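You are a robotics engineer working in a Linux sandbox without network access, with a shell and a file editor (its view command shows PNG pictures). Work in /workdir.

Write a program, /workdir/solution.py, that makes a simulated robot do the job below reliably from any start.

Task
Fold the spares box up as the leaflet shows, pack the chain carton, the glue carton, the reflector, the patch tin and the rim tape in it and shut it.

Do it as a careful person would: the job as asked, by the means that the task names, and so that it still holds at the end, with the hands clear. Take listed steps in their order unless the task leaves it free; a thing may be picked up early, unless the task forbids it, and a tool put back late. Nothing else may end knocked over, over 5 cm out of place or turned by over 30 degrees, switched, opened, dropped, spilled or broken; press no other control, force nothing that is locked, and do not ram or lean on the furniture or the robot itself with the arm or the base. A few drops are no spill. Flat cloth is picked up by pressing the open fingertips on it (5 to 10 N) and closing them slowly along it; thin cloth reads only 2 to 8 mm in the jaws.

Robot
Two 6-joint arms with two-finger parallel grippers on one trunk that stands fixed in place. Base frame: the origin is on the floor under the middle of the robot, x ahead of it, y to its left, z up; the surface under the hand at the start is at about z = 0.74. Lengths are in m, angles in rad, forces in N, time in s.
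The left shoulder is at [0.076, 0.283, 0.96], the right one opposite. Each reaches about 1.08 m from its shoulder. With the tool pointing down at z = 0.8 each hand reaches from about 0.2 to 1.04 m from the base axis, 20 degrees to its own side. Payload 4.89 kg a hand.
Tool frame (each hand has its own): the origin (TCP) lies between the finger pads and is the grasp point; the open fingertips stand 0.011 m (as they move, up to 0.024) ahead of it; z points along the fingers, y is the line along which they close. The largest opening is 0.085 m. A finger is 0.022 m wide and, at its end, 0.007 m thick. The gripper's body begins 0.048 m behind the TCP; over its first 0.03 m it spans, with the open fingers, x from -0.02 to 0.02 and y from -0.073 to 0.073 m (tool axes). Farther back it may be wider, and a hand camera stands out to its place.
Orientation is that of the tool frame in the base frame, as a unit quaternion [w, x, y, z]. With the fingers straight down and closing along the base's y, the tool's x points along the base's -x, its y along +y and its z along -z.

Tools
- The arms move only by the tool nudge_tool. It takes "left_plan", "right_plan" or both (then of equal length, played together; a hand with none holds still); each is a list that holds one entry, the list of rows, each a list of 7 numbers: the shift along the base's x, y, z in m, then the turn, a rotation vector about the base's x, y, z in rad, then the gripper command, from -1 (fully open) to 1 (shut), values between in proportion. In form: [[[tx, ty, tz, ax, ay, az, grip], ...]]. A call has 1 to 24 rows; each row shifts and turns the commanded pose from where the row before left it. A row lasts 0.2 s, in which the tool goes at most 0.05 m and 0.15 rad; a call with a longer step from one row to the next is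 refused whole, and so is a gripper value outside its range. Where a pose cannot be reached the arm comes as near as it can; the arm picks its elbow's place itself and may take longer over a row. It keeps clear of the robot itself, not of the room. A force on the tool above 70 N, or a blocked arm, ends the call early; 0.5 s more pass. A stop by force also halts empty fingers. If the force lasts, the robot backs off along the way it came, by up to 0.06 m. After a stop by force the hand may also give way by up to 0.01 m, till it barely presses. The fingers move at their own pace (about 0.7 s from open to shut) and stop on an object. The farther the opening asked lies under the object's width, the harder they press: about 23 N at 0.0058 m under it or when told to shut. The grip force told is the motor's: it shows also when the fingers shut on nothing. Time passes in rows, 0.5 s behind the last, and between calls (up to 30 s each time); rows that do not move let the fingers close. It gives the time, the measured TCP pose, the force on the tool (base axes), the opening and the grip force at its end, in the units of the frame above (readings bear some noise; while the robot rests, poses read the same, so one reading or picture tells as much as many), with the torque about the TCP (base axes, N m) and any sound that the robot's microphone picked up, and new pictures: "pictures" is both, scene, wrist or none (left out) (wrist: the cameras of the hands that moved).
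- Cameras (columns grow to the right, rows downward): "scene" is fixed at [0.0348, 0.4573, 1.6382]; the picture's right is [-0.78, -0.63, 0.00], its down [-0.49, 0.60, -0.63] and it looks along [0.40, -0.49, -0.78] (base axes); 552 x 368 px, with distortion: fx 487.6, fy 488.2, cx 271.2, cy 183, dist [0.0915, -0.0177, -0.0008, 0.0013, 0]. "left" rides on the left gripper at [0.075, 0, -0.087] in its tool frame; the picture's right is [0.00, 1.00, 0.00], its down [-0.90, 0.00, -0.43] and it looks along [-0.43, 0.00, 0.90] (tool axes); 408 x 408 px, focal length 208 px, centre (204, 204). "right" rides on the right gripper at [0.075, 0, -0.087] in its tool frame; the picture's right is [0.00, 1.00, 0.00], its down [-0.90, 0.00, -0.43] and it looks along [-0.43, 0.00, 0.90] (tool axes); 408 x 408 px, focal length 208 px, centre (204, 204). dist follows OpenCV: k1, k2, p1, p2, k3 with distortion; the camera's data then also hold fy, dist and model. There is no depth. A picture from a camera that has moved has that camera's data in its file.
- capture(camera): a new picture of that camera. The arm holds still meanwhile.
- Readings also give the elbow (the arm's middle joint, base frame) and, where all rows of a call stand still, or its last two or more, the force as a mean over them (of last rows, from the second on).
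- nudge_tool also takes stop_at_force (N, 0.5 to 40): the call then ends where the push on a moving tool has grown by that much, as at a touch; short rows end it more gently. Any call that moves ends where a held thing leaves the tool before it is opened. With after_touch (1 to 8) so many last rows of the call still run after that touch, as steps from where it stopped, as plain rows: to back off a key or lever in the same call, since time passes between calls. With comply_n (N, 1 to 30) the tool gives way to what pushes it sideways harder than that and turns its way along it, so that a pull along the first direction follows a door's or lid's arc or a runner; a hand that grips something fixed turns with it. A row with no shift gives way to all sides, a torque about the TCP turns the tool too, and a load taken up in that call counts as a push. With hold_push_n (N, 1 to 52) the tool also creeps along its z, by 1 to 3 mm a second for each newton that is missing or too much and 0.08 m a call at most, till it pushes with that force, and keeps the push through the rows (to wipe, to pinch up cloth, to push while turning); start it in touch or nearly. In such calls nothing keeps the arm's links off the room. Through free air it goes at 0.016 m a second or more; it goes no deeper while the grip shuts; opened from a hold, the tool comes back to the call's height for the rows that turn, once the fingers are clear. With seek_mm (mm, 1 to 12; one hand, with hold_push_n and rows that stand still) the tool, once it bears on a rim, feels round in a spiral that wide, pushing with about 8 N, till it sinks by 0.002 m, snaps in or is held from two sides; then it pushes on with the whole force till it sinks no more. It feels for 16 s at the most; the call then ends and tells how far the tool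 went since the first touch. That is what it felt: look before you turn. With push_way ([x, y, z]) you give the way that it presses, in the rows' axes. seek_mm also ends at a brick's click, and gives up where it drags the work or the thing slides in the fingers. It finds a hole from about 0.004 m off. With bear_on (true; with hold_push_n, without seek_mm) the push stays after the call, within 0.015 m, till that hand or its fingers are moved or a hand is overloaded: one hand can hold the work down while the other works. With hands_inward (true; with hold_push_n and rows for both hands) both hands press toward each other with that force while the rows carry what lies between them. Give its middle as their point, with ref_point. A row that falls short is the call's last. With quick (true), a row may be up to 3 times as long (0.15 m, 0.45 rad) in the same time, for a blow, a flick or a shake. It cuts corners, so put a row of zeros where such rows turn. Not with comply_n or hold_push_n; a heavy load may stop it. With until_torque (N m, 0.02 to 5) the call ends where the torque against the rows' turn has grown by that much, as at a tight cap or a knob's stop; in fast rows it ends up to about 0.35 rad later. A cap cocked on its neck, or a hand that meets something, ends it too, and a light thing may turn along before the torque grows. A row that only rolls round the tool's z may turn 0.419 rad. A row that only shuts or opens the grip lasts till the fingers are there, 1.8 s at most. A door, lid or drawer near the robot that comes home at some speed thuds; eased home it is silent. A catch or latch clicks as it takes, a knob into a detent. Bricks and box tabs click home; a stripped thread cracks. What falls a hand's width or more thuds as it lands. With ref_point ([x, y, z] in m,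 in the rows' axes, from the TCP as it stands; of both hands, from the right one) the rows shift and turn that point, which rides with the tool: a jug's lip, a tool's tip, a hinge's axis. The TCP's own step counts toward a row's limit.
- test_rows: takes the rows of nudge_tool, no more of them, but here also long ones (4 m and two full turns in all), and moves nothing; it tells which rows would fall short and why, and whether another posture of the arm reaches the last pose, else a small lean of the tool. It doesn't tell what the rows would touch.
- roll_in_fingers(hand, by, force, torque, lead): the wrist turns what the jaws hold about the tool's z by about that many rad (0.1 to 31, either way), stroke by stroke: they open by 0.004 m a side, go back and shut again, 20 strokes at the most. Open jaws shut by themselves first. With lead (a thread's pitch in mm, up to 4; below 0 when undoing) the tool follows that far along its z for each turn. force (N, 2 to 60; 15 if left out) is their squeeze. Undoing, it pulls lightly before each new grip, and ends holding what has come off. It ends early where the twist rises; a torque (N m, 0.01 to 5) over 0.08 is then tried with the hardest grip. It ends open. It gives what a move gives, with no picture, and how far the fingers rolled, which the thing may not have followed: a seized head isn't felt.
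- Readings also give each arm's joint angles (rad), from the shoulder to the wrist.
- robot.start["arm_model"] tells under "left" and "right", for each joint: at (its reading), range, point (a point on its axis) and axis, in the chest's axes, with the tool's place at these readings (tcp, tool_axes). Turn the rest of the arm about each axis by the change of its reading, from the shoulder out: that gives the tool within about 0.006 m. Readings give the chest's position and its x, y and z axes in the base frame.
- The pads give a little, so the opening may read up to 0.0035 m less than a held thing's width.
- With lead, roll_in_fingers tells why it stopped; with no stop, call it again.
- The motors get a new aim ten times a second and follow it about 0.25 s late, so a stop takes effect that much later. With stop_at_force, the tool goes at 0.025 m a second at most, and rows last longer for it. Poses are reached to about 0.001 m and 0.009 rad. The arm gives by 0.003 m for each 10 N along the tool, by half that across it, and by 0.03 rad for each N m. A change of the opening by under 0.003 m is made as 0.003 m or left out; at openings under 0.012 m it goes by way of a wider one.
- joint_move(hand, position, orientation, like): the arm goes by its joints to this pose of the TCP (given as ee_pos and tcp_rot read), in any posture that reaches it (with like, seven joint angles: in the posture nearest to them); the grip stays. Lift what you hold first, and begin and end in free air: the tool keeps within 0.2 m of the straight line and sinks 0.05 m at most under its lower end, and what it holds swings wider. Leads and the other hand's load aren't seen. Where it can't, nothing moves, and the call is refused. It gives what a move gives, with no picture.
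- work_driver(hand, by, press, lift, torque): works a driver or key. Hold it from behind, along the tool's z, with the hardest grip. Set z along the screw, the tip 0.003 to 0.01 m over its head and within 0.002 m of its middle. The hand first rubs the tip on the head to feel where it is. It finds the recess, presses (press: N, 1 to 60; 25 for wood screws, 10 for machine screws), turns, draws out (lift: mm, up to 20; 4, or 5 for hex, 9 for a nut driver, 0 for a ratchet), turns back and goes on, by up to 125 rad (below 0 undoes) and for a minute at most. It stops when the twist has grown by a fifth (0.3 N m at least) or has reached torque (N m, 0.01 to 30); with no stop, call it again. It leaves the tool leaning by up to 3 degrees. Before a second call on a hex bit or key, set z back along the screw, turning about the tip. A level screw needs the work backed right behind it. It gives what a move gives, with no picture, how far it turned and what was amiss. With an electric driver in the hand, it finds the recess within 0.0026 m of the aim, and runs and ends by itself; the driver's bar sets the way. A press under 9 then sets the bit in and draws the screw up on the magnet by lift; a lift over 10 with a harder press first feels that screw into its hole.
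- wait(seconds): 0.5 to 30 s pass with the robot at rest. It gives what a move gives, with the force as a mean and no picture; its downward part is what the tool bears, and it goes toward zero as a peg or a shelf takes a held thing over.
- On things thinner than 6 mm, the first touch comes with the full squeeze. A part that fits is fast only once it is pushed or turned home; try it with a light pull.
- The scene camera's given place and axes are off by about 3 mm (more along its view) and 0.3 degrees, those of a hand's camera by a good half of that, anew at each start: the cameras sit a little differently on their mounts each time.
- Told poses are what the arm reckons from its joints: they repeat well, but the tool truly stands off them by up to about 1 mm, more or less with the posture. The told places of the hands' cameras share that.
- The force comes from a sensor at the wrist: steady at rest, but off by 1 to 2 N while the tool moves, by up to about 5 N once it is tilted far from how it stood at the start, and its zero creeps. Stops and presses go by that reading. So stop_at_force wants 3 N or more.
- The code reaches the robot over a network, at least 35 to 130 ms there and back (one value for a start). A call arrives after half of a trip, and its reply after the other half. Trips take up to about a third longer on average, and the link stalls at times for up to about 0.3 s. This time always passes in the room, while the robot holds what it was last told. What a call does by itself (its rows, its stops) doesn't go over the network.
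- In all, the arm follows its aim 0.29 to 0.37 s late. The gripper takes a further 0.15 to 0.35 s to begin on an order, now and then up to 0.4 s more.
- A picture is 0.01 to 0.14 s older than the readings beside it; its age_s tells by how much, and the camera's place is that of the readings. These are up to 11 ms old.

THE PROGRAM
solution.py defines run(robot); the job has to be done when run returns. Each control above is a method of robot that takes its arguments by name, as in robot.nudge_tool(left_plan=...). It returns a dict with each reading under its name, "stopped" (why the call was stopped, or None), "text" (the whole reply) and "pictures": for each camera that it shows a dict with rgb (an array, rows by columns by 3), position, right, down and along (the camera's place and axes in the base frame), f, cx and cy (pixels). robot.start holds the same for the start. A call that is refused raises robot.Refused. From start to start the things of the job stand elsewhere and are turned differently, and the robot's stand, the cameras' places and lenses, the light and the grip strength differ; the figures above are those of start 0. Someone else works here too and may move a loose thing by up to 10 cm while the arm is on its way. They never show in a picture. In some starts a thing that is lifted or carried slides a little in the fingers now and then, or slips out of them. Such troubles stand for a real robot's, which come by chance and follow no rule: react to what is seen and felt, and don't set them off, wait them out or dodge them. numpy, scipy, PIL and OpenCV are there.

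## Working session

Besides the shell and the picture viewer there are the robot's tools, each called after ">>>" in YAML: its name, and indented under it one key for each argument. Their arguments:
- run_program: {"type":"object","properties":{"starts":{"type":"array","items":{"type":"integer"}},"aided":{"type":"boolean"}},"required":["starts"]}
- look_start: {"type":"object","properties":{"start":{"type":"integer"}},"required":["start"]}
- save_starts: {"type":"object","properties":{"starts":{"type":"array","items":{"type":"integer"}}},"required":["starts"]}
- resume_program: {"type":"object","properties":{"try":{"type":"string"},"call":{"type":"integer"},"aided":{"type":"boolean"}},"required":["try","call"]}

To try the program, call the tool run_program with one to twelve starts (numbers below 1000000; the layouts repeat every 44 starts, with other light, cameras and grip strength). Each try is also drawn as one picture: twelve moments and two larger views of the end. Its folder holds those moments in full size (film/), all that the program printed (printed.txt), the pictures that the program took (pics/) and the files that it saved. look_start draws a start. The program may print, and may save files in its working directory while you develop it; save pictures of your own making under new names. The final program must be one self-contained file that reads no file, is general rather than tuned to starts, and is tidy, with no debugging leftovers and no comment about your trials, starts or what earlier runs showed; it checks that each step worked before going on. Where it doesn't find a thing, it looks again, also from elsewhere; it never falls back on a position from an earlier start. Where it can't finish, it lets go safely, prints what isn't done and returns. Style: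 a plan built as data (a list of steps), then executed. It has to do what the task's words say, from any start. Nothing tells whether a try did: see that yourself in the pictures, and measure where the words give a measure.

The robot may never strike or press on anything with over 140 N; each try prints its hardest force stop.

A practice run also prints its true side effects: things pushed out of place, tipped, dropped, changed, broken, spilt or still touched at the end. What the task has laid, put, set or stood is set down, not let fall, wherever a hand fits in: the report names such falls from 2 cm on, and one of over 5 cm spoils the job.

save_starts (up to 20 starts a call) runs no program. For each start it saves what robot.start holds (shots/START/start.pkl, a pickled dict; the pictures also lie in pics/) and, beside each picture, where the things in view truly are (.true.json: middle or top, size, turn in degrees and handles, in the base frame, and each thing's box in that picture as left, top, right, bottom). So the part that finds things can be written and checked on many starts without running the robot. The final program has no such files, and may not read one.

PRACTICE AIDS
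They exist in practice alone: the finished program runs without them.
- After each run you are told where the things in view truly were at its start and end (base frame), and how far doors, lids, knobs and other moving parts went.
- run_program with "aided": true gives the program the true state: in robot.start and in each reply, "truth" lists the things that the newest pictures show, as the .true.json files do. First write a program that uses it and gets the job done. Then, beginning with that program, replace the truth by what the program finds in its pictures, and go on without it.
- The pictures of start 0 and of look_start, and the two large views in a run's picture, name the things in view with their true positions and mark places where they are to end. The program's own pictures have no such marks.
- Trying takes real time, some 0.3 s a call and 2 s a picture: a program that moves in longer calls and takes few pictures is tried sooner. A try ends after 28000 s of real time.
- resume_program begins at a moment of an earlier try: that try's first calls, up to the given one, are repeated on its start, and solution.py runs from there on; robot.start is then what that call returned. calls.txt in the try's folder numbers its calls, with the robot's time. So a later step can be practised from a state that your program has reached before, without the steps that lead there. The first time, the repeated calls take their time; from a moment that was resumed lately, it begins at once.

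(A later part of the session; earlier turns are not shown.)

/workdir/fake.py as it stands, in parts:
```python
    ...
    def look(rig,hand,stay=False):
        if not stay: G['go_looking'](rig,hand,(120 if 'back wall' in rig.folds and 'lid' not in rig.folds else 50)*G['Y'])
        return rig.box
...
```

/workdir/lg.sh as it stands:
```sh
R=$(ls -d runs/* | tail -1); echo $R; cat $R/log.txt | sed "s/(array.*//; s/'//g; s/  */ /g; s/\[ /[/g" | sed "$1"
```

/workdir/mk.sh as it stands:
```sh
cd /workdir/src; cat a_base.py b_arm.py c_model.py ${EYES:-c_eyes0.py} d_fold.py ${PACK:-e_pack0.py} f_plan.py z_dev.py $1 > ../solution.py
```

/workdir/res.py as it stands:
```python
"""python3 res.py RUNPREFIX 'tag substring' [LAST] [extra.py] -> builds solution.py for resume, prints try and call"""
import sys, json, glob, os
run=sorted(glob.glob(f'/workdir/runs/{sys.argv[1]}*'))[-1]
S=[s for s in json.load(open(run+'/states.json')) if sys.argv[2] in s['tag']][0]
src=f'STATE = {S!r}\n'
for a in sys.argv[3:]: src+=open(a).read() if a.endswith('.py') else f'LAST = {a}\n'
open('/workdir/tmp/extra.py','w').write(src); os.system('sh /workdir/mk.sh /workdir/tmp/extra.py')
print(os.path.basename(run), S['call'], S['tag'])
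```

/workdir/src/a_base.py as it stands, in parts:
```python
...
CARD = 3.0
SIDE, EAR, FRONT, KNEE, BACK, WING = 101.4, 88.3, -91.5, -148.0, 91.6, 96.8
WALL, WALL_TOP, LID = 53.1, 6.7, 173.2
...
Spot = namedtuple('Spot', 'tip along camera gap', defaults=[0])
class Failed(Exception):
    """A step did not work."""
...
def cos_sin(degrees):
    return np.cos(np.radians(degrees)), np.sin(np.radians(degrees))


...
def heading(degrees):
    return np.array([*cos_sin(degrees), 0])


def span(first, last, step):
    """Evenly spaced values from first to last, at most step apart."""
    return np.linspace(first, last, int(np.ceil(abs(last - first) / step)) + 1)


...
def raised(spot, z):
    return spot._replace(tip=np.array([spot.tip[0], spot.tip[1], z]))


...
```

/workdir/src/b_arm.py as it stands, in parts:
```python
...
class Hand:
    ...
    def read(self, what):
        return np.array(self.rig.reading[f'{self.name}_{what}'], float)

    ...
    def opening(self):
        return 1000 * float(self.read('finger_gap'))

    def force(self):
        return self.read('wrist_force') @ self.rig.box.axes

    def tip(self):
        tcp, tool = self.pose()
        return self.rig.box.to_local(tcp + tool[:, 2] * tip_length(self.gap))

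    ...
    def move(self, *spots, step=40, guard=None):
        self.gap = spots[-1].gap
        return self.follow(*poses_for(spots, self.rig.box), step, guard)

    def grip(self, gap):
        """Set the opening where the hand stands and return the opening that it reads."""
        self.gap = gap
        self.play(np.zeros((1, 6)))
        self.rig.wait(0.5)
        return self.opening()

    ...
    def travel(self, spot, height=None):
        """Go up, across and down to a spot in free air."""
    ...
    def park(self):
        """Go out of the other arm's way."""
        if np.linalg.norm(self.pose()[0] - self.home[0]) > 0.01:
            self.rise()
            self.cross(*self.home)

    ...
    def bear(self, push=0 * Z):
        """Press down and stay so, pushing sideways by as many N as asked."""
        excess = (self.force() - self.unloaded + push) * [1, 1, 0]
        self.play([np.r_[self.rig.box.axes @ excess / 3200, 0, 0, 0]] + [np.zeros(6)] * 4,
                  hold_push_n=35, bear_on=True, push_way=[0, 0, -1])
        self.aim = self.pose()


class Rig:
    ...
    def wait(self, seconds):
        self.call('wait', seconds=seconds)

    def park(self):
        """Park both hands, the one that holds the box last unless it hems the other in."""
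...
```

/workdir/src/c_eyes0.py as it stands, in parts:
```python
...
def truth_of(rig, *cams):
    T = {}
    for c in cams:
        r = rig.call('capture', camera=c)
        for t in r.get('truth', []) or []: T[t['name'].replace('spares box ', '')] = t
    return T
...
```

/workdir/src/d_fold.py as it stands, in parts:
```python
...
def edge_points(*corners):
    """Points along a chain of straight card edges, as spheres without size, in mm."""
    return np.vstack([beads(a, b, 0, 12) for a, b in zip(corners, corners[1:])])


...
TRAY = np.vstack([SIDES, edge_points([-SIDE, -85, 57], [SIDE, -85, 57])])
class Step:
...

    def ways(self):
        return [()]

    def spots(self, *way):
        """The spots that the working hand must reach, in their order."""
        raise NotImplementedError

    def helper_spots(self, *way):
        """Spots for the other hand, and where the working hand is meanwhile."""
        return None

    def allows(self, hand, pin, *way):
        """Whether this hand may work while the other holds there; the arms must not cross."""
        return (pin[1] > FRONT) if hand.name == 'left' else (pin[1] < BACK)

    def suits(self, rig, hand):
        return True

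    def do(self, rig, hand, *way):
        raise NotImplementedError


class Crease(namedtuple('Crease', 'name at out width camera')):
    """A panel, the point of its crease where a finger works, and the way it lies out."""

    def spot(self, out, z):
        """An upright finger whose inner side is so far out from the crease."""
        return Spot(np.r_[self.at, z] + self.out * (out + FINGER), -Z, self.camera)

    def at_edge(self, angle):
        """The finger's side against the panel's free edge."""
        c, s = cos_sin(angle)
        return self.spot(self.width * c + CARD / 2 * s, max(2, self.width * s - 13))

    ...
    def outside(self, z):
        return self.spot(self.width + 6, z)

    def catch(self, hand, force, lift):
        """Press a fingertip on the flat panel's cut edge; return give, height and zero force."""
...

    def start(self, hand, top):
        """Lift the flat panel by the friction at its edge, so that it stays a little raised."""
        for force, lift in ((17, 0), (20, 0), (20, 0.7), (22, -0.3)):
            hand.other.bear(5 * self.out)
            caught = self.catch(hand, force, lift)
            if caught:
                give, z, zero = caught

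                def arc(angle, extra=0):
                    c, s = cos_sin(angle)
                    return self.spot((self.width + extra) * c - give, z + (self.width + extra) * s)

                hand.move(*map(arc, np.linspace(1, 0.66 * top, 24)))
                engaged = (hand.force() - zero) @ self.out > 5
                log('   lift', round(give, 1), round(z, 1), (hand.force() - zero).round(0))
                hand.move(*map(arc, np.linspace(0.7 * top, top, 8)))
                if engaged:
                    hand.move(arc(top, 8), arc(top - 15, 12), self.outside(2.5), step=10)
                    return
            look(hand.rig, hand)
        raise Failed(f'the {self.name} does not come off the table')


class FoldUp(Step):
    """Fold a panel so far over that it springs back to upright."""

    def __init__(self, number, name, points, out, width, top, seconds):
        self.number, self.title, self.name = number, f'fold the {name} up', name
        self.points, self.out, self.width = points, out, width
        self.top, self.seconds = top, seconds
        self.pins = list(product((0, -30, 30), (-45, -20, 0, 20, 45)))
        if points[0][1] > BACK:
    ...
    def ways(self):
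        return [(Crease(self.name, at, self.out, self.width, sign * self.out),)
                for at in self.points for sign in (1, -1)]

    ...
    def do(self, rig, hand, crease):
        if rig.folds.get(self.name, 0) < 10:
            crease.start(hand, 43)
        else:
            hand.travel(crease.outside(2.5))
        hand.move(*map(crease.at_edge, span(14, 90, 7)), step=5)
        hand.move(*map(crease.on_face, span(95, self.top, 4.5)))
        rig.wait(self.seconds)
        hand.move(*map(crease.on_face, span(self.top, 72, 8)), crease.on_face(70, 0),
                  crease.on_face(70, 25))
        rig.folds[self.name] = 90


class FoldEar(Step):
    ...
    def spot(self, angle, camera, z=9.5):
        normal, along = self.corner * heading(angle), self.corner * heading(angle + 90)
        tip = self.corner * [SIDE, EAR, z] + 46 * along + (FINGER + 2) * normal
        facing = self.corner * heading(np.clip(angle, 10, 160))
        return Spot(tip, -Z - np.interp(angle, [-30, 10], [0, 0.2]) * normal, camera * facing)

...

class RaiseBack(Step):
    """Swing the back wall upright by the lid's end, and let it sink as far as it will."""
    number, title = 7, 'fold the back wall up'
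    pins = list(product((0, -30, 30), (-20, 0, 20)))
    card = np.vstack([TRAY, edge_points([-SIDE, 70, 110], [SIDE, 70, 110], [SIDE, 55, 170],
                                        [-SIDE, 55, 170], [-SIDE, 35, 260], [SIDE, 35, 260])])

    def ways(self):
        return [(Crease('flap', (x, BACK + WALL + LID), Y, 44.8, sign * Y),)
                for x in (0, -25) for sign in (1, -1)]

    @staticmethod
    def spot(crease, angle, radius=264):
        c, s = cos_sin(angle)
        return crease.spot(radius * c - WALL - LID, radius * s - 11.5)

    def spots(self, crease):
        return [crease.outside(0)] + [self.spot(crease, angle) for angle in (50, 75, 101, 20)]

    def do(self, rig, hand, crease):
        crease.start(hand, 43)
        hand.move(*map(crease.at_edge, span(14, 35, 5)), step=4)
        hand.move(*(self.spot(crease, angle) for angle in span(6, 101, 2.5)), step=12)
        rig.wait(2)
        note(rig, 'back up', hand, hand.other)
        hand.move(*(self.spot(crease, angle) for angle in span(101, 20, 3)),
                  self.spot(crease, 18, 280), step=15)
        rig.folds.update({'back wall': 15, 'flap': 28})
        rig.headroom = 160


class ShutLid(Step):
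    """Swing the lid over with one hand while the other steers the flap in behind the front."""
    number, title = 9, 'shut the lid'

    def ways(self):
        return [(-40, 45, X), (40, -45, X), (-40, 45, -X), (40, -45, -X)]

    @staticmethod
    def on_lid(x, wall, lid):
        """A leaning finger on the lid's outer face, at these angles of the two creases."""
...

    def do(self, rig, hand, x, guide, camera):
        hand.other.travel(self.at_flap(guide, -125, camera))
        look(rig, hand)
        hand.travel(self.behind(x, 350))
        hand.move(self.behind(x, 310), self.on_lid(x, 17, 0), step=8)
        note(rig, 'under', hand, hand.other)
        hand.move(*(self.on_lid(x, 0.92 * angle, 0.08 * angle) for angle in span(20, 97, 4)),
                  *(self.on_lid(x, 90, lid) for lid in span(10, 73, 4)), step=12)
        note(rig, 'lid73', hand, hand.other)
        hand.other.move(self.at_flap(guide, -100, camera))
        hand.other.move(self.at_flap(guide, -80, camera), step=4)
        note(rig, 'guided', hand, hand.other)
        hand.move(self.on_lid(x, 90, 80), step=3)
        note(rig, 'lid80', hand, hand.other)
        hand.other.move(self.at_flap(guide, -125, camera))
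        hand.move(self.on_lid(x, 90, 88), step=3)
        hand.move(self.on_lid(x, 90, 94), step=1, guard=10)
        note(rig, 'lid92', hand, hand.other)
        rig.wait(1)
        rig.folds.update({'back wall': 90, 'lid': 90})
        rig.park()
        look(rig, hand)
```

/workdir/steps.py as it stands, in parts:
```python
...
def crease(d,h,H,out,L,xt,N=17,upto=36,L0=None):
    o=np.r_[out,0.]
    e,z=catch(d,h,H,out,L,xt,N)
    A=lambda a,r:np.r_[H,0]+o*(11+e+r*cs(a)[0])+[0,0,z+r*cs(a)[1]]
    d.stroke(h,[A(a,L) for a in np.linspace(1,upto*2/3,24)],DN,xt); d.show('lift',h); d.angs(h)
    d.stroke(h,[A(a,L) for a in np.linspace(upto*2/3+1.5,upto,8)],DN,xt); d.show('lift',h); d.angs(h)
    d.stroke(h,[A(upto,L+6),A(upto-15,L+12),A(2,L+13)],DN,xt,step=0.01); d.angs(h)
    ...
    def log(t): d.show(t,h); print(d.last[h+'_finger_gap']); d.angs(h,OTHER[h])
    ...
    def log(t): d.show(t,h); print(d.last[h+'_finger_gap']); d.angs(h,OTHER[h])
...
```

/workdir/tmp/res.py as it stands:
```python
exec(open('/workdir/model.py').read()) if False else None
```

View /workdir/tmp/kv.png

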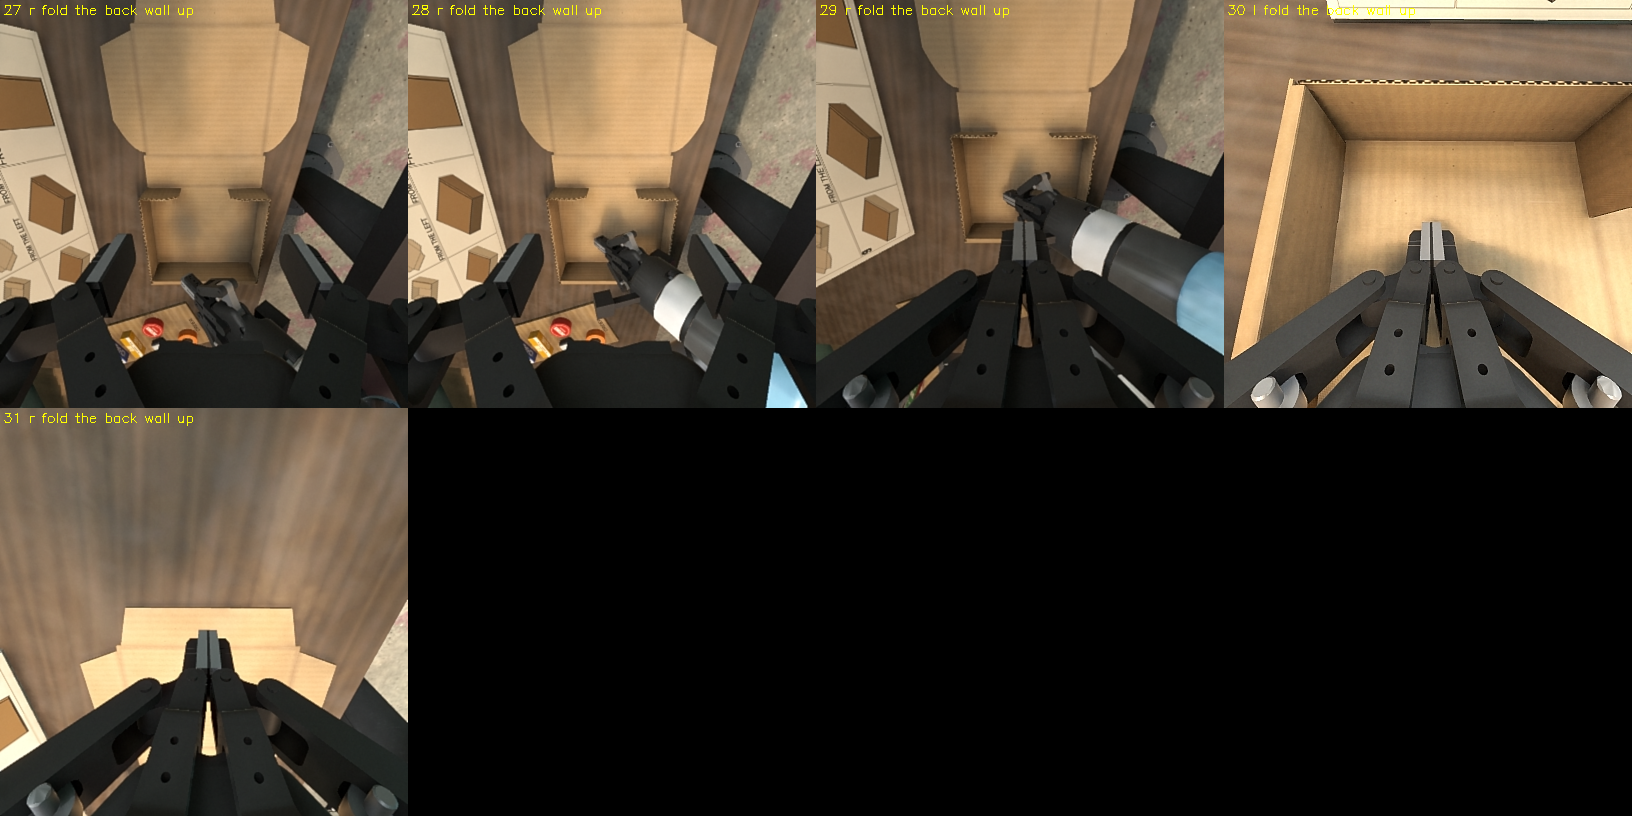

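```bash
cd /workdir; grep -n "def wing_up" -A22 steps.py | cut -c1-200; cat > tmp/x1.py <<'E'
def ang(rig, tag, hand):
    T = truth_of(rig, 'scene', hand.name); log('  ', tag, hand.tip().round(0), 'F', hand.force().round(1), {n: round(T[n]['now']) for n in ('back wall', 'lid', 'lid flap') if n in T})
def do(self, rig, hand, crease):
    crease.start(hand, 43); ang(rig, 'started', hand)
    hand.move(*map(crease.at_edge, span(14, 35, 5)), step=4); ang(rig, 'edge', hand)
    for a in (6, 8, 10, 14, 20):
        hand.move(self.spot(crease, a), step=3); ang(rig, a, hand)
    raise Failed('x')
RaiseBack.do = do
E
python3 res.py 036 'do fold the back wall' tmp/x1.py
```

```text
223:def wing_up(d,h,a0=3,top=88):
224-    def pose(a,b,w=24):
225-        y,z=lidpt(a,b,90,w); c,s=cs(a+b-40); return [99,y,z],[0,s,-c],[0,c,s]
226-    d.travel(h,*pose(a0,-1),gap=0.03,via=110)
227-    d.go(h,*pose(a0,-1),gap=0); d.wait(); print(d.last[h+'_finger_gap'])
228-    for lo,hi in((a0+2,45),(48,70),(73,top)):
229-        d.path(h,[d.tp(h,*pose(a*0.92,a*0.08)) for a in np.linspace(lo,hi,10)],step=0.012); d.show(hi,h); d.angs(h,'left')
230-    d.go(h,*pose(top*0.92,top*0.08),gap=0.04); d.wait(); d.angs(h,'left')
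231-    p,z,x=pose(top*0.92,top*0.08); d.go(h,np.array(p)+[40,0,120],z,x); d.angs(h,'left','scene')
232-PACK=[('glue carton',(-43,7),26,20,[1,0,0]),('reflector',(-42,-42),36,18,[0,-1,0]),('rim tape',(-38,52),50,17,[0,-1,0]),('chain carton',(40,-28),46,22,[0,-1,0]),('patch tin',(38,51),52,19,[0,-1,0]
233-def pack(d,h='left'):
234-    d.travel(h,[-120,-330,200],DN,[1,0,0],via=200,gap=0.06)
235-    for n,P,w,ht,xt in PACK:
236-        d.note(d.r.capture(camera=h)); t=d.T[n]; c=d.L(t['centre']); a=np.radians(t['yaw']); x=d.RB.T@[np.cos(a),np.sin(a),0]
237-        if x[0]<0: x=-x
238-        d.travel(h,[c[0],c[1],14],DN,x,gap=(w+18)/1000,via=110)
239-        d.gap[h]=w/1000; d.go(h,[c[0],c[1],14],DN,x); d.wait(); f0=d.F(h); d.gap[h]=(w-7)/1000; d.go(h,[c[0],c[1],14],DN,x); d.wait()
240-        d.go(h,[c[0],c[1],110],DN,x); d.wait(1); print(n,d.last[h+'_finger_gap'],d.last[h+'_gripper_force'],(d.F(h)-f0).round(2))
241-        d.travel(h,[*P,14],DN,xt,via=110)
242-        d.go(h,[*P,4],DN,xt,step=0.002,stop_at_force=4); d.show('set',h); d.sync(h); z=d.tip(h)[2]
243-        d.go(h,[*P,z+0.5],DN,xt,gap=(w+7)/1000); d.wait(); d.go(h,[*P,110],DN,xt)
244-        d.note(d.r.capture(camera=h)); t=d.T[n]; print(d.L(t['centre']).round(1),t['yaw']); d.angs(h)
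245-        d.travel(h,[-120,-330,200],DN,[1,0,0],via=200,gap=0.06)
036_start31 219 do fold the back wall up
```

>>> resume_program:
  try: "036_start31"
  call: 219
  aided: true

```text
start 31: the program ran to its end; ended at 548 s after 32 calls; force stops 0; side effects: spares box is still touched; picture: runs/037_start31/film.png
truly, at the start (base frame, m): spares box middle [0.499, -0.082, 0.741], turned -175.0 degrees; chain carton middle [0.712, 0.32, 0.76], turned -58.0 degrees; spares box inside top [0.499, -0.084, 0.743], turned -175.0 degrees; glue carton middle [0.652, 0.283, 0.759], turned -65.0 degrees; reflector middle [0.574, 0.293, 0.758], turned -56.0 degrees; patch tin middle [0.6, 0.208, 0.758], turned -51.0 degrees; rim tape middle [0.511, 0.245, 0.757], turned -61.0 degrees; spares box left side middle [0.627, -0.072, 0.741], turned to 0.0 degrees (shut 90.0, open 0.0); spares board middle [0.613, 0.266, 0.744], turned -61.0 degrees; spares box back wall middle [0.509, -0.2, 0.741], turned to -0.0 degrees (shut 90.0, open 0.0); spares box left back ear middle [0.636, -0.189, 0.741], turned to 0.0 degrees (shut 90.0, open 0.0); spares box front wall middle [0.49, 0.036, 0.741], turned to -0.0 degrees (shut 90.0, open 0.0); spares box left front ear middle [0.618, 0.045, 0.741], turned to -0.0 degrees (shut 90.0, open 0.0); box leaflet middle [0.825, -0.149, 0.873], turned -84.0 degrees; spares box wall top middle [0.487, 0.066, 0.741], turned to -0.0 degrees (shut 90.0, open 0.0); spares box right side middle [0.372, -0.092, 0.741], turned to 0.0 degrees (shut 90.0, open 0.0)
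truly, at the end (base frame, m): chain carton middle [0.712, 0.32, 0.76], turned -58.0 degrees; glue carton middle [0.652, 0.283, 0.759], turned -65.0 degrees; reflector middle [0.574, 0.293, 0.758], turned -56.0 degrees; patch tin middle [0.599, 0.208, 0.758], turned -51.0 degrees; rim tape middle [0.511, 0.245, 0.757], turned -61.0 degrees; spares box inner wall middle [0.492, 0.005, 0.769], turned to 93.1 degrees (shut 90.0, open 0.0); spares box left front ear middle [0.564, 0.016, 0.768], turned to 89.6 degrees (shut 90.0, open 0.0); spares box lid flap middle [0.533, -0.417, 0.742], turned to 0.1 degrees (shut 90.0, open 0.0); spares box left back ear middle [0.581, -0.16, 0.768], turned to 90.8 degrees (shut 90.0, open 0.0); spares box back wall middle [0.512, -0.197, 0.741], turned to 0.1 degrees (shut 90.0, open 0.0); spares box lid middle [0.523, -0.309, 0.742], turned to -0.1 degrees (shut 90.0, open 0.0); spares box left lid wing middle [0.64, -0.301, 0.742], turned to 0.1 degrees (shut 90.0, open 0.0); spares box right lid wing middle [0.406, -0.324, 0.742], turned to 0.2 degrees (shut 90.0, open 0.0); box leaflet middle [0.825, -0.149, 0.873], turned -84.0 degrees; spares board middle [0.613, 0.267, 0.744], turned -61.0 degrees
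truly, parts that move: spares box left side turns from 90 (shut) to 0 (open) degrees: 0 at the start, 0 to 155.3 on the way, 89 at the end; spares box back wall turns from 90 (shut) to 0 (open) degrees: -0 at the start, -0.1 to 0.2 on the way, 0.1 at the end; spares box left back ear turns from 90 (shut) to 0 (open) degrees: 0 at the start, -60.2 to 162.9 on the way, 90.8 at the end; spares box front wall turns from 90 (shut) to 0 (open) degrees: -0 at the start, -0.1 to 90.6 on the way, 89.5 at the end; spares box left front ear turns from 90 (shut) to 0 (open) degrees: -0 at the start, -60.2 to 163 on the way, 89.6 at the end; spares box wall top turns from 90 (shut) to 0 (open) degrees: -0 at the start, -0.3 to 86.2 on the way, 86.1 at the end; spares box right side turns from 90 (shut) to 0 (open) degrees: 0 at the start, 0 to 157.6 on the way, 89 at the end; spares box inner wall turns from 90 (shut) to 0 (open) degrees: -0 at the start, -0 to 125.7 on the way, 93.1 at the end
```

```bash
cd /workdir; sh lg.sh
```

```text
runs/037_start31
> back wall up r sp72 pin[-30 -20]/0 calls 219 219
 lift 6.0 0.3 [1. 24. 0.]
 started [-1. 380. 2.] F [0.2 -0.3 -0.5] {back wall: 0, lid: 0, lid flap: 0}
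 edge [-1. 366. 11.] F [-0.2 -0.2 -0.1] {lid: 0, lid flap: 0}
 6 [-1. 365. 16.] F [-0.2 -0.2 -0.5] {lid: 0, lid flap: 0}
 8 [-2. 364. 24.] F [-0.6 0.7 -0.4] {lid: 0, lid flap: 0}
 10 [-2. 363. 34.] F [-0.3 0. -0.4] {lid: 0, lid flap: 0}
 14 [-1. 359. 51.] F [0.3 0.5 -0.9] {back wall: 0, lid: 0, lid flap: 0}
 20 [-1. 351. 78.] F [0.6 0.3 0.1] {back wall: 0, lid: 0, lid flap: 0}
FAILED x
```

```bash
cd /workdir; python3 - <<'E'
p='src/d_fold.py'; s=open(p).read()
a=s.index("    def start(self, hand, top):"); b=s.index("class FoldUp")
s=s[:a]+'''    def lift(self, hand, top):
        """Lift the flat panel by the friction at its edge; return the finger's arc for it."""
        for force, lift in ((17, 0), (20, 0), (20, 0.7), (22, -0.3)):
            hand.other.bear(5 * self.out)
            caught = self.catch(hand, force, lift)
            if caught:
                give, z, zero = caught

                def arc(angle, extra=0):
                    c, s = cos_sin(angle)
                    return self.spot((self.width + extra) * c - give, z + (self.width + extra) * s)

                hand.move(*map(arc, np.linspace(top / 28, top, 24)))
                log('   lift', round(give, 1), round(z, 1), (hand.force() - zero).round(0))
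                if (hand.force() - zero) @ self.out > 5:
                    return arc
            look(hand.rig, hand)
        raise Failed(f'the {self.name} does not come off the table')

    def start(self, hand, top):
        """Bend the flat panel so that it stays a little raised, and bring the finger before it."""
        arc = self.lift(hand, 0.66 * top)
        hand.move(*map(arc, np.linspace(0.7 * top, top, 8)))
        hand.move(arc(top, 8), arc(top - 15, 12), self.outside(2.5), step=10)


'''+s[b:]
a=s.index("    def ways(self):\n        return [(Crease('flap'"); b=s.index("class ShutLid")
s=s[:a]+'''    def ways(self):
        return [(Crease('lid', (x, BACK), Y, WALL + LID + 44.8, sign * Y),)
                for x in (0, -25) for sign in (1, -1)]

    def spots(self, crease):
        return [crease.outside(0)] + [crease.at_edge(angle) for angle in (50, 75, 101, 20)]

    def do(self, rig, hand, crease):
        arc = crease.lift(hand, 5.5)
        for lo, hi in ((6, 15), (16, 30), (31, 45), (46, 60)):
            hand.move(*(arc(angle, np.interp(angle, [20, 60], [0, -12])) for angle in span(lo, hi, 1)), step=8)
            ang(rig, hi, hand)
        hand.move(*map(crease.at_edge, span(62, 101, 2.5)), step=12)
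        rig.wait(2)
        ang(rig, 'top', hand)
        hand.move(*map(crease.at_edge, span(101, 20, 3)), step=15)
        ang(rig, 'low', hand)
        hand.move(crease.spot(crease.width + 10, 75), step=15)
        ang(rig, 'off', hand)
        rig.folds.update({'back wall': 15})
        rig.headroom = 160


'''+s[b:]
s=s.replace("""        if rig.folds.get(self.name, 0) < 10:
            crease.start(hand, 43)
        else:
            hand.travel(crease.outside(2.5))
""","""        crease.start(hand, 43)
""")
open(p,'w').write(s)
open('src/z_dev.py','a').write('''def ang(rig, tag, hand):
    T = truth_of(rig, 'scene', hand.name); log('  ', tag, hand.tip().round(0), 'F', hand.force().round(1), [round(T[n]['now']) if n in T else None for n in ('back wall', 'lid', 'lid flap', 'left lid wing', 'right lid wing')])
''')
E
cat > tmp/x1.py <<'E'
def resume(rig, todo): return [s for s in todo if not isinstance(s, Pack)]
_sd = ShutLid.do
def do(self, rig, hand, *w):
    rig.park(); ang(rig, 'before shut', hand); raise Failed('x')
ShutLid.do = do
E
python3 res.py 036 'do fold the back wall' tmp/x1.py
```

```text
036_start31 219 do fold the back wall up
```

>>> resume_program:
  try: "036_start31"
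  call: 219
  aided: true

```text
start 31: the program ran to its end; ended at 799 s after 130 calls; force stops 0; side effects: none; picture: runs/038_start31/film.png
truly, at the start (base frame, m): spares box middle [0.499, -0.082, 0.741], turned -175.0 degrees; chain carton middle [0.712, 0.32, 0.76], turned -58.0 degrees; spares box inside top [0.499, -0.084, 0.743], turned -175.0 degrees; glue carton middle [0.652, 0.283, 0.759], turned -65.0 degrees; reflector middle [0.574, 0.293, 0.758], turned -56.0 degrees; patch tin middle [0.6, 0.208, 0.758], turned -51.0 degrees; rim tape middle [0.511, 0.245, 0.757], turned -61.0 degrees; spares box left side middle [0.627, -0.072, 0.741], turned to 0.0 degrees (shut 90.0, open 0.0); spares board middle [0.613, 0.266, 0.744], turned -61.0 degrees; spares box back wall middle [0.509, -0.2, 0.741], turned to -0.0 degrees (shut 90.0, open 0.0); spares box left back ear middle [0.636, -0.189, 0.741], turned to 0.0 degrees (shut 90.0, open 0.0); spares box front wall middle [0.49, 0.036, 0.741], turned to -0.0 degrees (shut 90.0, open 0.0); spares box left front ear middle [0.618, 0.045, 0.741], turned to -0.0 degrees (shut 90.0, open 0.0); box leaflet middle [0.825, -0.149, 0.873], turned -84.0 degrees; spares box wall top middle [0.487, 0.066, 0.741], turned to -0.0 degrees (shut 90.0, open 0.0); spares box right side middle [0.372, -0.092, 0.741], turned to 0.0 degrees (shut 90.0, open 0.0)
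truly, at the end (base frame, m): spares box middle [0.5, -0.081, 0.742], turned -175.0 degrees; chain carton middle [0.712, 0.32, 0.76], turned -58.0 degrees; spares box inside top [0.5, -0.083, 0.744], turned -175.0 degrees; glue carton middle [0.652, 0.283, 0.759], turned -65.0 degrees; reflector middle [0.574, 0.293, 0.758], turned -56.0 degrees; patch tin middle [0.599, 0.208, 0.758], turned -51.0 degrees; rim tape middle [0.511, 0.245, 0.757], turned -61.0 degrees; spares box lid flap middle [0.529, -0.391, 0.786], turned to 94.1 degrees (shut 90.0, open 0.0); spares box right lid wing middle [0.426, -0.32, 0.774], turned to 91.7 degrees (shut 90.0, open 0.0)
truly, parts that move: spares box left side turns from 90 (shut) to 0 (open) degrees: 0 at the start, 0 to 89 on the way, 89 at the end; spares box back wall turns from 90 (shut) to 0 (open) degrees: -0 at the start, -2.7 to 13.9 on the way, -1.9 at the end; spares box left back ear turns from 90 (shut) to 0 (open) degrees: 0 at the start, 0 to 90.8 on the way, 90.6 at the end; spares box front wall turns from 90 (shut) to 0 (open) degrees: -0 at the start, -0 to 89.5 on the way, 89.5 at the end; spares box left front ear turns from 90 (shut) to 0 (open) degrees: -0 at the start, -0 to -0 on the way, -0 at the end; spares box wall top turns from 90 (shut) to 0 (open) degrees: -0 at the start, -0 to 86.2 on the way, 85.6 at the end; spares box right side turns from 90 (shut) to 0 (open) degrees: 0 at the start, 0 to 89 on the way, 89 at the end; spares box inner wall turns from 90 (shut) to 0 (open) degrees: 93 at the start, 93 to 93.6 on the way, 93.6 at the end
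```

```bash
cd /workdir; sh lg.sh
```

```text
runs/038_start31
> back wall up r sp76 pin[-30 -20]/0 calls 219 219
 lift 6.0 0.4 [-1. 14. 1.]
 15 [-1. 362. 71.] F [0.1 10.7 1.8] [4, 13, 2, 0, 0]
 30 [-1. 331. 134.] F [-0.5 4.6 2.1] [6, 30, 3, 0, 0]
 45 [-1. 284. 186.] F [-0.5 0.7 -0.2] [14, 39, 3, 0, None]
 60 [-1. 226. 224.] F [-0. 0.8 -0.1] [0, 10, 1, 0, 0]
 top [-1. 53. 253.] F [0.1 1.1 0. ] [0, 10, None, 0, 0]
 low [-1. 358. 79.] F [-0.2 0. 0.1] [0, 10, 1, 0, 0]
 off [-1. 384. 74.] F [0. 0.4 -0.2] [0, 10, 1, 0, 0]
 done F [0. 0. -0.] iw=93 fw=90 wt=86 ls=89 lbe=91 l=10
 look r [0.499 -0.081 3.237] rbe=92 rs=89
 look r [0.499 -0.082 3.241] l=6 bw=-2
> far wing up r sp3 pin[25 230]/-90 calls 253 270
 lift 7.5 0.2 [-12. 2. 1.]
 done F [-0. 0. -1.] llw=90
 look r [0.499 -0.082 3.236] l=10
 look r [0.5 -0.082 3.239] l=6
> near wing up r sp27 pin[-25 205]/-150 calls 288 305
 lift 6.0 0.3 [15. 3. -1.]
 done F [-1. 1. -0.] rlw=92
> flap up r sp30 pin[-25 205]/-150 calls 322 322
 lift 6.4 0.2 [6. 15. 3.]
 done F [-1. 0. -1.] lf=94
> shut the lid r sp52 calls 341 346
 before shut [217. 480. 326.] F [-1. -0.6 -0.2] [None, None, 94, None, 92]
FAILED x
```

```bash
cd /workdir; python3 - <<'E'
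p='src/d_fold.py'; s=open(p).read()
a=s.index("    def lift(self, hand, top):"); b=s.index("class FoldUp")
s=s[:a]+'''    def start(self, hand, top):
        """Lift the flat panel by the friction at its edge, so that it stays a little raised."""
        for force, lift in ((17, 0), (20, 0), (20, 0.7), (22, -0.3)):
            hand.other.bear(5 * self.out)
            caught = self.catch(hand, force, lift)
            if caught:
                give, z, zero = caught

                def arc(angle, extra=0):
                    c, s = cos_sin(angle)
                    return self.spot((self.width + extra) * c - give, z + (self.width + extra) * s)

                slow = np.degrees(np.arange(1, 25) / self.width)
                hand.move(*map(arc, slow))
                engaged = (hand.force() - zero) @ self.out > 5
                log('   lift', round(give, 1), round(z, 1), (hand.force() - zero).round(0))
                hand.move(*map(arc, span(slow[-1], top, 2)))
                if engaged:
                    hand.move(arc(top, 8), arc(top - 15, 12), self.outside(2.5), step=10)
                    return
            look(hand.rig, hand)
        raise Failed(f'the {self.name} does not come off the table')


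'''+s[b:]
a=s.index("class RaiseBack"); b=s.index("class ShutLid")
s=s[:a]+'''class RaiseBack(Step):
    """Raise the lid's end, take it by the flap and swing the back wall upright with it.

    The lid's weight pulls the wall down again until the box is shut.
    """
    number, title = 7, 'fold the back wall up'
    pins = list(product((0, -30, 30), (-20, 0, 20)))
    card = np.vstack([TRAY, edge_points([-SIDE, 80, 110], [SIDE, 80, 110], [SIDE, 70, 170],
                                        [-SIDE, 70, 170], [-SIDE, 50, 260], [SIDE, 50, 260])])

    def ways(self):
        return [(Crease('lid', (0, BACK + WALL), Y, LID + 44.8, sign * Y), camera)
                for sign in (1, -1) for camera in (X, -X)]

    @staticmethod
    def jaws(y, z, camera, gap):
        """Jaws that lean over the lid's end, the lower finger's tip at y and z."""
        c, s = cos_sin(42)
        return Spot(np.array([0, y - gap / 2 * s, z + gap / 2 * c]), -c * Y - s * Z, camera, gap)

    @staticmethod
    def on_flap(wall, camera, gap=0):
        lid = wall + 10
        flap = lid + np.interp(wall, [0, 90], [32, 0])
        y, z, _ = WALL * heading(wall) + LID * heading(lid) + 22 * heading(flap)
        c, s = cos_sin(flap)
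        return Spot(np.array([0, BACK + y, CARD / 2 + z]), -c * Y - s * Z, camera, gap)

    def spots(self, crease, camera):
        return [crease.outside(0), crease.at_edge(42), self.jaws(380, 12, camera, 60),
                *(self.on_flap(wall, camera) for wall in (0, 30, 60, 90)),
                self.jaws(380, 40, camera, 60)]

    def do(self, rig, hand, crease, camera):
        crease.start(hand, 42)
        ang(rig, 'started', hand)
        hand.travel(self.jaws(380, 12, camera, 60))
        hand.move(self.jaws(338, 12, camera, 60), self.on_flap(0, camera, 60), step=8)
        ang(rig, 'under', hand)
        if not 1.5 < hand.grip(0) < 6:
            raise Failed('the flap is not between the fingers')
        ang(rig, f'grip {hand.opening():.1f}', hand)
        hand.move(*(self.on_flap(wall, camera) for wall in span(2, 45, 3)), step=15)
        ang(rig, '45', hand)
        hand.move(*(self.on_flap(wall, camera) for wall in span(48, 90, 3)), step=15)
        rig.wait(2)
        ang(rig, 'top', hand)
        hand.move(*(self.on_flap(wall, camera) for wall in span(90, 6, 3)), step=15)
        ang(rig, 'low', hand)
        hand.grip(60)
        hand.move(self.jaws(390, 45, camera, 60), step=15)
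        ang(rig, 'off', hand)
        rig.folds.update({'back wall': 10, 'lid': 8, 'flap': 15})
        rig.headroom = 160


'''+s[b:]
s=s.replace("""        if rig.folds.get(self.name, 0) < 10:""","XX")
open(p,'w').write(s)
E
cat > tmp/x1.py <<'E'
LAST = 7
E
python3 res.py 036 'do fold the back wall' tmp/x1.py
```

```text
036_start31 219 do fold the back wall up
```

>>> resume_program:
  try: "036_start31"
  call: 219
  aided: true

```text
start 31: the program ran to its end; ended at 577 s after 42 calls; force stops 0; side effects: spares box is still touched; picture: runs/039_start31/film.png
truly, at the start (base frame, m): spares box middle [0.499, -0.082, 0.741], turned -175.0 degrees; chain carton middle [0.712, 0.32, 0.76], turned -58.0 degrees; spares box inside top [0.499, -0.084, 0.743], turned -175.0 degrees; glue carton middle [0.652, 0.283, 0.759], turned -65.0 degrees; reflector middle [0.574, 0.293, 0.758], turned -56.0 degrees; patch tin middle [0.6, 0.208, 0.758], turned -51.0 degrees; rim tape middle [0.511, 0.245, 0.757], turned -61.0 degrees; spares box left side middle [0.627, -0.072, 0.741], turned to 0.0 degrees (shut 90.0, open 0.0); spares board middle [0.613, 0.266, 0.744], turned -61.0 degrees; spares box back wall middle [0.509, -0.2, 0.741], turned to -0.0 degrees (shut 90.0, open 0.0); spares box left back ear middle [0.636, -0.189, 0.741], turned to 0.0 degrees (shut 90.0, open 0.0); spares box front wall middle [0.49, 0.036, 0.741], turned to -0.0 degrees (shut 90.0, open 0.0); spares box left front ear middle [0.618, 0.045, 0.741], turned to -0.0 degrees (shut 90.0, open 0.0); box leaflet middle [0.825, -0.149, 0.873], turned -84.0 degrees; spares box wall top middle [0.487, 0.066, 0.741], turned to -0.0 degrees (shut 90.0, open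 0.0); spares box right side middle [0.372, -0.092, 0.741], turned to 0.0 degrees (shut 90.0, open 0.0)
truly, at the end (base frame, m): spares box middle [0.5, -0.084, 0.741], turned -174.0 degrees; chain carton middle [0.712, 0.32, 0.76], turned -58.0 degrees; spares box inside top [0.5, -0.086, 0.743], turned -174.0 degrees; glue carton middle [0.652, 0.283, 0.759], turned -65.0 degrees; reflector middle [0.574, 0.293, 0.758], turned -56.0 degrees; spares box lid flap middle [0.532, -0.408, 0.821], turned to 9.1 degrees (shut 90.0, open 0.0); spares box inner wall middle [0.492, 0.0, 0.769], turned to 93.2 degrees (shut 90.0, open 0.0); spares box front wall middle [0.491, 0.007, 0.768], turned to 89.5 degrees (shut 90.0, open 0.0); spares box wall top middle [0.491, 0.004, 0.795], turned to 86.0 degrees (shut 90.0, open 0.0); spares box left side middle [0.602, -0.074, 0.768], turned to 89.0 degrees (shut 90.0, open 0.0); spares box right front ear middle [0.419, -0.003, 0.769], turned to 89.6 degrees (shut 90.0, open 0.0); spares box right side middle [0.399, -0.094, 0.768], turned to 89.0 degrees (shut 90.0, open 0.0); spares box left back ear middle [0.581, -0.165, 0.768], turned to 90.7 degrees (shut 90.0, open 0.0); spares box right back ear middle [0.436, -0.178, 0.768], turned to 92.1 degrees (shut 90.0, open 0.0); spares box back wall middle [0.512, -0.201, 0.747], turned to 11.3 degrees (shut 90.0, open 0.0); spares box lid middle [0.522, -0.308, 0.781], turned to 8.6 degrees (shut 90.0, open 0.0)
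truly, parts that move: spares box left side turns from 90 (shut) to 0 (open) degrees: 0 at the start, 0 to 89 on the way, 89 at the end; spares box back wall turns from 90 (shut) to 0 (open) degrees: -0 at the start, -0 to 87.4 on the way, 11.3 at the end; spares box left back ear turns from 90 (shut) to 0 (open) degrees: 0 at the start, 0 to 90.8 on the way, 90.7 at the end; spares box front wall turns from 90 (shut) to 0 (open) degrees: -0 at the start, -0 to 89.5 on the way, 89.5 at the end; spares box left front ear turns from 90 (shut) to 0 (open) degrees: -0 at the start, -0 to -0 on the way, -0 at the end; spares box wall top turns from 90 (shut) to 0 (open) degrees: -0 at the start, -0 to 86.2 on the way, 86 at the end; spares box right side turns from 90 (shut) to 0 (open) degrees: 0 at the start, 0 to 89 on the way, 89 at the end; spares box inner wall turns from 90 (shut) to 0 (open) degrees: 93 at the start, 93 to 93.2 on the way, 93.2 at the end
```

```bash
cd /workdir; sh lg.sh
```

```text
runs/039_start31
> back wall up r sp73 pin[-30 -20]/0 calls 219 219
 lift 6.8 0.2 [0. 16. 2.]
 started [-0. 379. 3.] F [0. 0.2 0.2] [0, 9, 1, 0, 0]
 under [0. 331. 47.] F [0.3 1.7 -3.2] [0, 9, 1, 0, 0]
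 grip 3.2 [0. 326. 44.] F [-1.6 -3.7 -3. ] [0, 11, 30, None, None]
 45 [0. 232. 197.] F [-1. -7. -13.1] [42, 16, 13, None, None]
 top [-1. 58. 246.] F [-3.8 3. -13.5] [87, 12, 0, None, None]
 low [-1. 323. 74.] F [0.4 -9.7 -5. ] [11, 6, 27, None, 0]
 off [-0. 369. 67.] F [0.1 0.5 -3.3] [11, 9, 9, None, None]
 done F [0. 0. -3.] lf=9 iw=93 fw=90 wt=86 ls=89 rfe=90 rs=89 lbe=91 rbe=92 bw=11 l=9
FINISHED t 576 calls 261 lf=9 iw=93 fw=90 wt=86 ls=89 rfe=90 rs=89 lbe=91 rbe=92 bw=11 l=9
```

```bash
cd /workdir; python3 - <<'E'
p='src/d_fold.py'; s=open(p).read()
import re
s=re.sub(r"        ang\(rig, ('started'|'under'|f'grip[^']*'|'45'|'low'), hand\)\n","",s)
s=s.replace("""        hand.move(*(self.on_flap(wall, camera) for wall in span(2, 45, 3)), step=15)
        hand.move(*(self.on_flap(wall, camera) for wall in span(48, 90, 3)), step=15)
""","""        hand.move(*(self.on_flap(wall, camera) for wall in span(2, 90, 3)), step=15)
""")
s=s.replace("""        y, z, _ = WALL * heading(wall) + LID * heading(lid) + 22 * heading(flap)
""","""        y, z, _ = WALL * heading(wall) + (LID - wall / 60) * heading(lid) + 22 * heading(flap)
""")
a=s.index("    def do(self, rig, hand, x, guide, camera):")
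t=s[a:]; t=re.sub(r"note\(rig, ('\w+'), hand, hand.other\)",r"ang(rig, \1, hand)",t); s=s[:a]+t
open(p,'w').write(s)
E
python3 res.py 036 'do fold the back wall'
```

```text
036_start31 219 do fold the back wall up
```

>>> resume_program:
  try: "036_start31"
  call: 219
  aided: true

```text
start 31: the program ran to its end; ended at 1037 s after 255 calls; force stops 0; side effects: none; picture: runs/040_start31/film.png
truly, at the start (base frame, m): spares box middle [0.499, -0.082, 0.741], turned -175.0 degrees; chain carton middle [0.712, 0.32, 0.76], turned -58.0 degrees; spares box inside top [0.499, -0.084, 0.743], turned -175.0 degrees; glue carton middle [0.652, 0.283, 0.759], turned -65.0 degrees; reflector middle [0.574, 0.293, 0.758], turned -56.0 degrees; patch tin middle [0.6, 0.208, 0.758], turned -51.0 degrees; rim tape middle [0.511, 0.245, 0.757], turned -61.0 degrees; spares box left side middle [0.627, -0.072, 0.741], turned to 0.0 degrees (shut 90.0, open 0.0); spares board middle [0.613, 0.266, 0.744], turned -61.0 degrees; spares box back wall middle [0.509, -0.2, 0.741], turned to -0.0 degrees (shut 90.0, open 0.0); spares box left back ear middle [0.636, -0.189, 0.741], turned to 0.0 degrees (shut 90.0, open 0.0); spares box front wall middle [0.49, 0.036, 0.741], turned to -0.0 degrees (shut 90.0, open 0.0); spares box left front ear middle [0.618, 0.045, 0.741], turned to -0.0 degrees (shut 90.0, open 0.0); box leaflet middle [0.825, -0.149, 0.873], turned -84.0 degrees; spares box wall top middle [0.487, 0.066, 0.741], turned to -0.0 degrees (shut 90.0, open 0.0); spares box right side middle [0.372, -0.092, 0.741], turned to 0.0 degrees (shut 90.0, open 0.0)
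truly, at the end (base frame, m): spares box middle [0.493, -0.06, 0.741], turned -173.0 degrees; chain carton middle [0.45, -0.038, 0.754], turned -83.0 degrees; spares box inside top [0.494, -0.062, 0.743], turned -173.0 degrees; glue carton middle [0.537, -0.063, 0.753], turned 7.0 degrees; reflector middle [0.53, -0.015, 0.752], turned -83.0 degrees; patch tin middle [0.462, -0.116, 0.752], turned -83.0 degrees; rim tape middle [0.538, -0.107, 0.751], turned -83.0 degrees; spares box right back ear middle [0.432, -0.156, 0.769], turned to 91.9 degrees (shut 90.0, open 0.0); spares box left back ear middle [0.576, -0.139, 0.769], turned to 90.5 degrees (shut 90.0, open 0.0); spares box right lid wing middle [0.426, -0.298, 0.788], turned to 92.6 degrees (shut 90.0, open 0.0); spares box right side middle [0.392, -0.073, 0.768], turned to 89.0 degrees (shut 90.0, open 0.0); spares box back wall middle [0.508, -0.178, 0.744], turned to 5.8 degrees (shut 90.0, open 0.0); spares box lid middle [0.522, -0.287, 0.767], turned to 7.8 degrees (shut 90.0, open 0.0); spares box wall top middle [0.482, 0.027, 0.795], turned to 85.6 degrees (shut 90.0, open 0.0); spares box left lid wing middle [0.618, -0.274, 0.788], turned to 90.1 degrees (shut 90.0, open 0.0); spares box left side middle [0.595, -0.048, 0.768], turned to 89.0 degrees (shut 90.0, open 0.0)
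truly, parts that move: spares box left side turns from 90 (shut) to 0 (open) degrees: 0 at the start, 0 to 89 on the way, 89 at the end; spares box back wall turns from 90 (shut) to 0 (open) degrees: -0 at the start, -0.1 to 87.7 on the way, 5.8 at the end; spares box left back ear turns from 90 (shut) to 0 (open) degrees: 0 at the start, 0 to 90.8 on the way, 90.5 at the end; spares box front wall turns from 90 (shut) to 0 (open) degrees: -0 at the start, -0 to 89.5 on the way, 89.5 at the end; spares box left front ear turns from 90 (shut) to 0 (open) degrees: -0 at the start, -0 to 89.6 on the way, 89.6 at the end; spares box wall top turns from 90 (shut) to 0 (open) degrees: -0 at the start, -0 to 86.2 on the way, 85.6 at the end; spares box right side turns from 90 (shut) to 0 (open) degrees: 0 at the start, 0 to 89 on the way, 89 at the end; spares box inner wall turns from 90 (shut) to 0 (open) degrees: 93 at the start, 93 to 93.6 on the way, 93.6 at the end
```

```bash
cd /workdir; sh lg.sh
```

```text
runs/040_start31
> back wall up r sp72 pin[-30 -20]/0 calls 219 219
 lift 6.0 0.4 [-1. 14. 0.]
 top [-0. 59. 244.] F [-1.4 3.7 -13. ] [88, 12, 0, None, None]
 off [-0. 371. 66.] F [-0.6 0.9 -3.1] [11, 9, 10, None, 0]
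 done F [-1. 1. -3.] lf=10 iw=93 fw=90 wt=86 ls=89 rfe=90 rs=89 lbe=91 rbe=92 bw=11 l=9
> pack the glue carton l sp92 calls 250 252
 set glue carton 25.6 25.6 5.9
> pack the reflector l sp67 calls 271 271
 set reflector 36.0 36.0 5.3
> pack the rim tape l sp92 calls 290 290
 set rim tape 50.0 50.0 None
> pack the chain carton l sp87 calls 309 309
 set chain carton 46.1 46.1 3.7
> pack the patch tin l sp92 calls 328 328
 set patch tin 52.0 52.0 None
 look r [0.5 -0.083 3.246] 
 look r [0.5 -0.083 3.244] l=0 bw=-0
> far wing up r sp3 pin[25 230]/-90 calls 347 362
 lift 7.9 0.3 [-11. 2. 0.]
 done F [-0. 0. 0.] llw=90
 look r [0.5 -0.083 3.241] l=3
 look r [0.5 -0.083 3.239] l=0
> near wing up r sp27 pin[-25 205]/-150 calls 380 397
 lift 5.7 0.6 [17. 0. 2.]
 done F [-0. 0. 0.] rlw=93
> flap up r sp30 pin[-25 205]/-150 calls 414 414
 lift 7.0 0.1 [2. 7. -1.]
 done F [-2. 1. 0.] lf=95
> shut the lid r sp52 calls 433 438
 look r [0.5 -0.083 3.243] 
 under [-41. 294. 50.] F [-0.5 3. -3.2] [3, 8, 114, 90, 93]
 lid73 [-41. -41. 96.] F [-0.6 1. -1.7] [6, None, None, 90, None]
 guided [-41. -41. 96.] F [-0.4 0.8 -1.4] [6, None, None, None, None]
 lid80 [-41. -45. 79.] F [0.4 0.5 -0.8] [6, None, None, None, None]
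 lid92 [-41. -47. 41.] F [-1. 0.9 -0.8] [6, None, None, None, None]
 look r [0.493 -0.06 3.266] bw=6 l=8
 done F [-1. 1. 0.] 
FINISHED t 1037 calls 474 lf=95 iw=93 fw=90 wt=86 ls=89 rfe=90 rs=89 lbe=91 rbe=92 bw=6 l=8 llw=90 rlw=93
```

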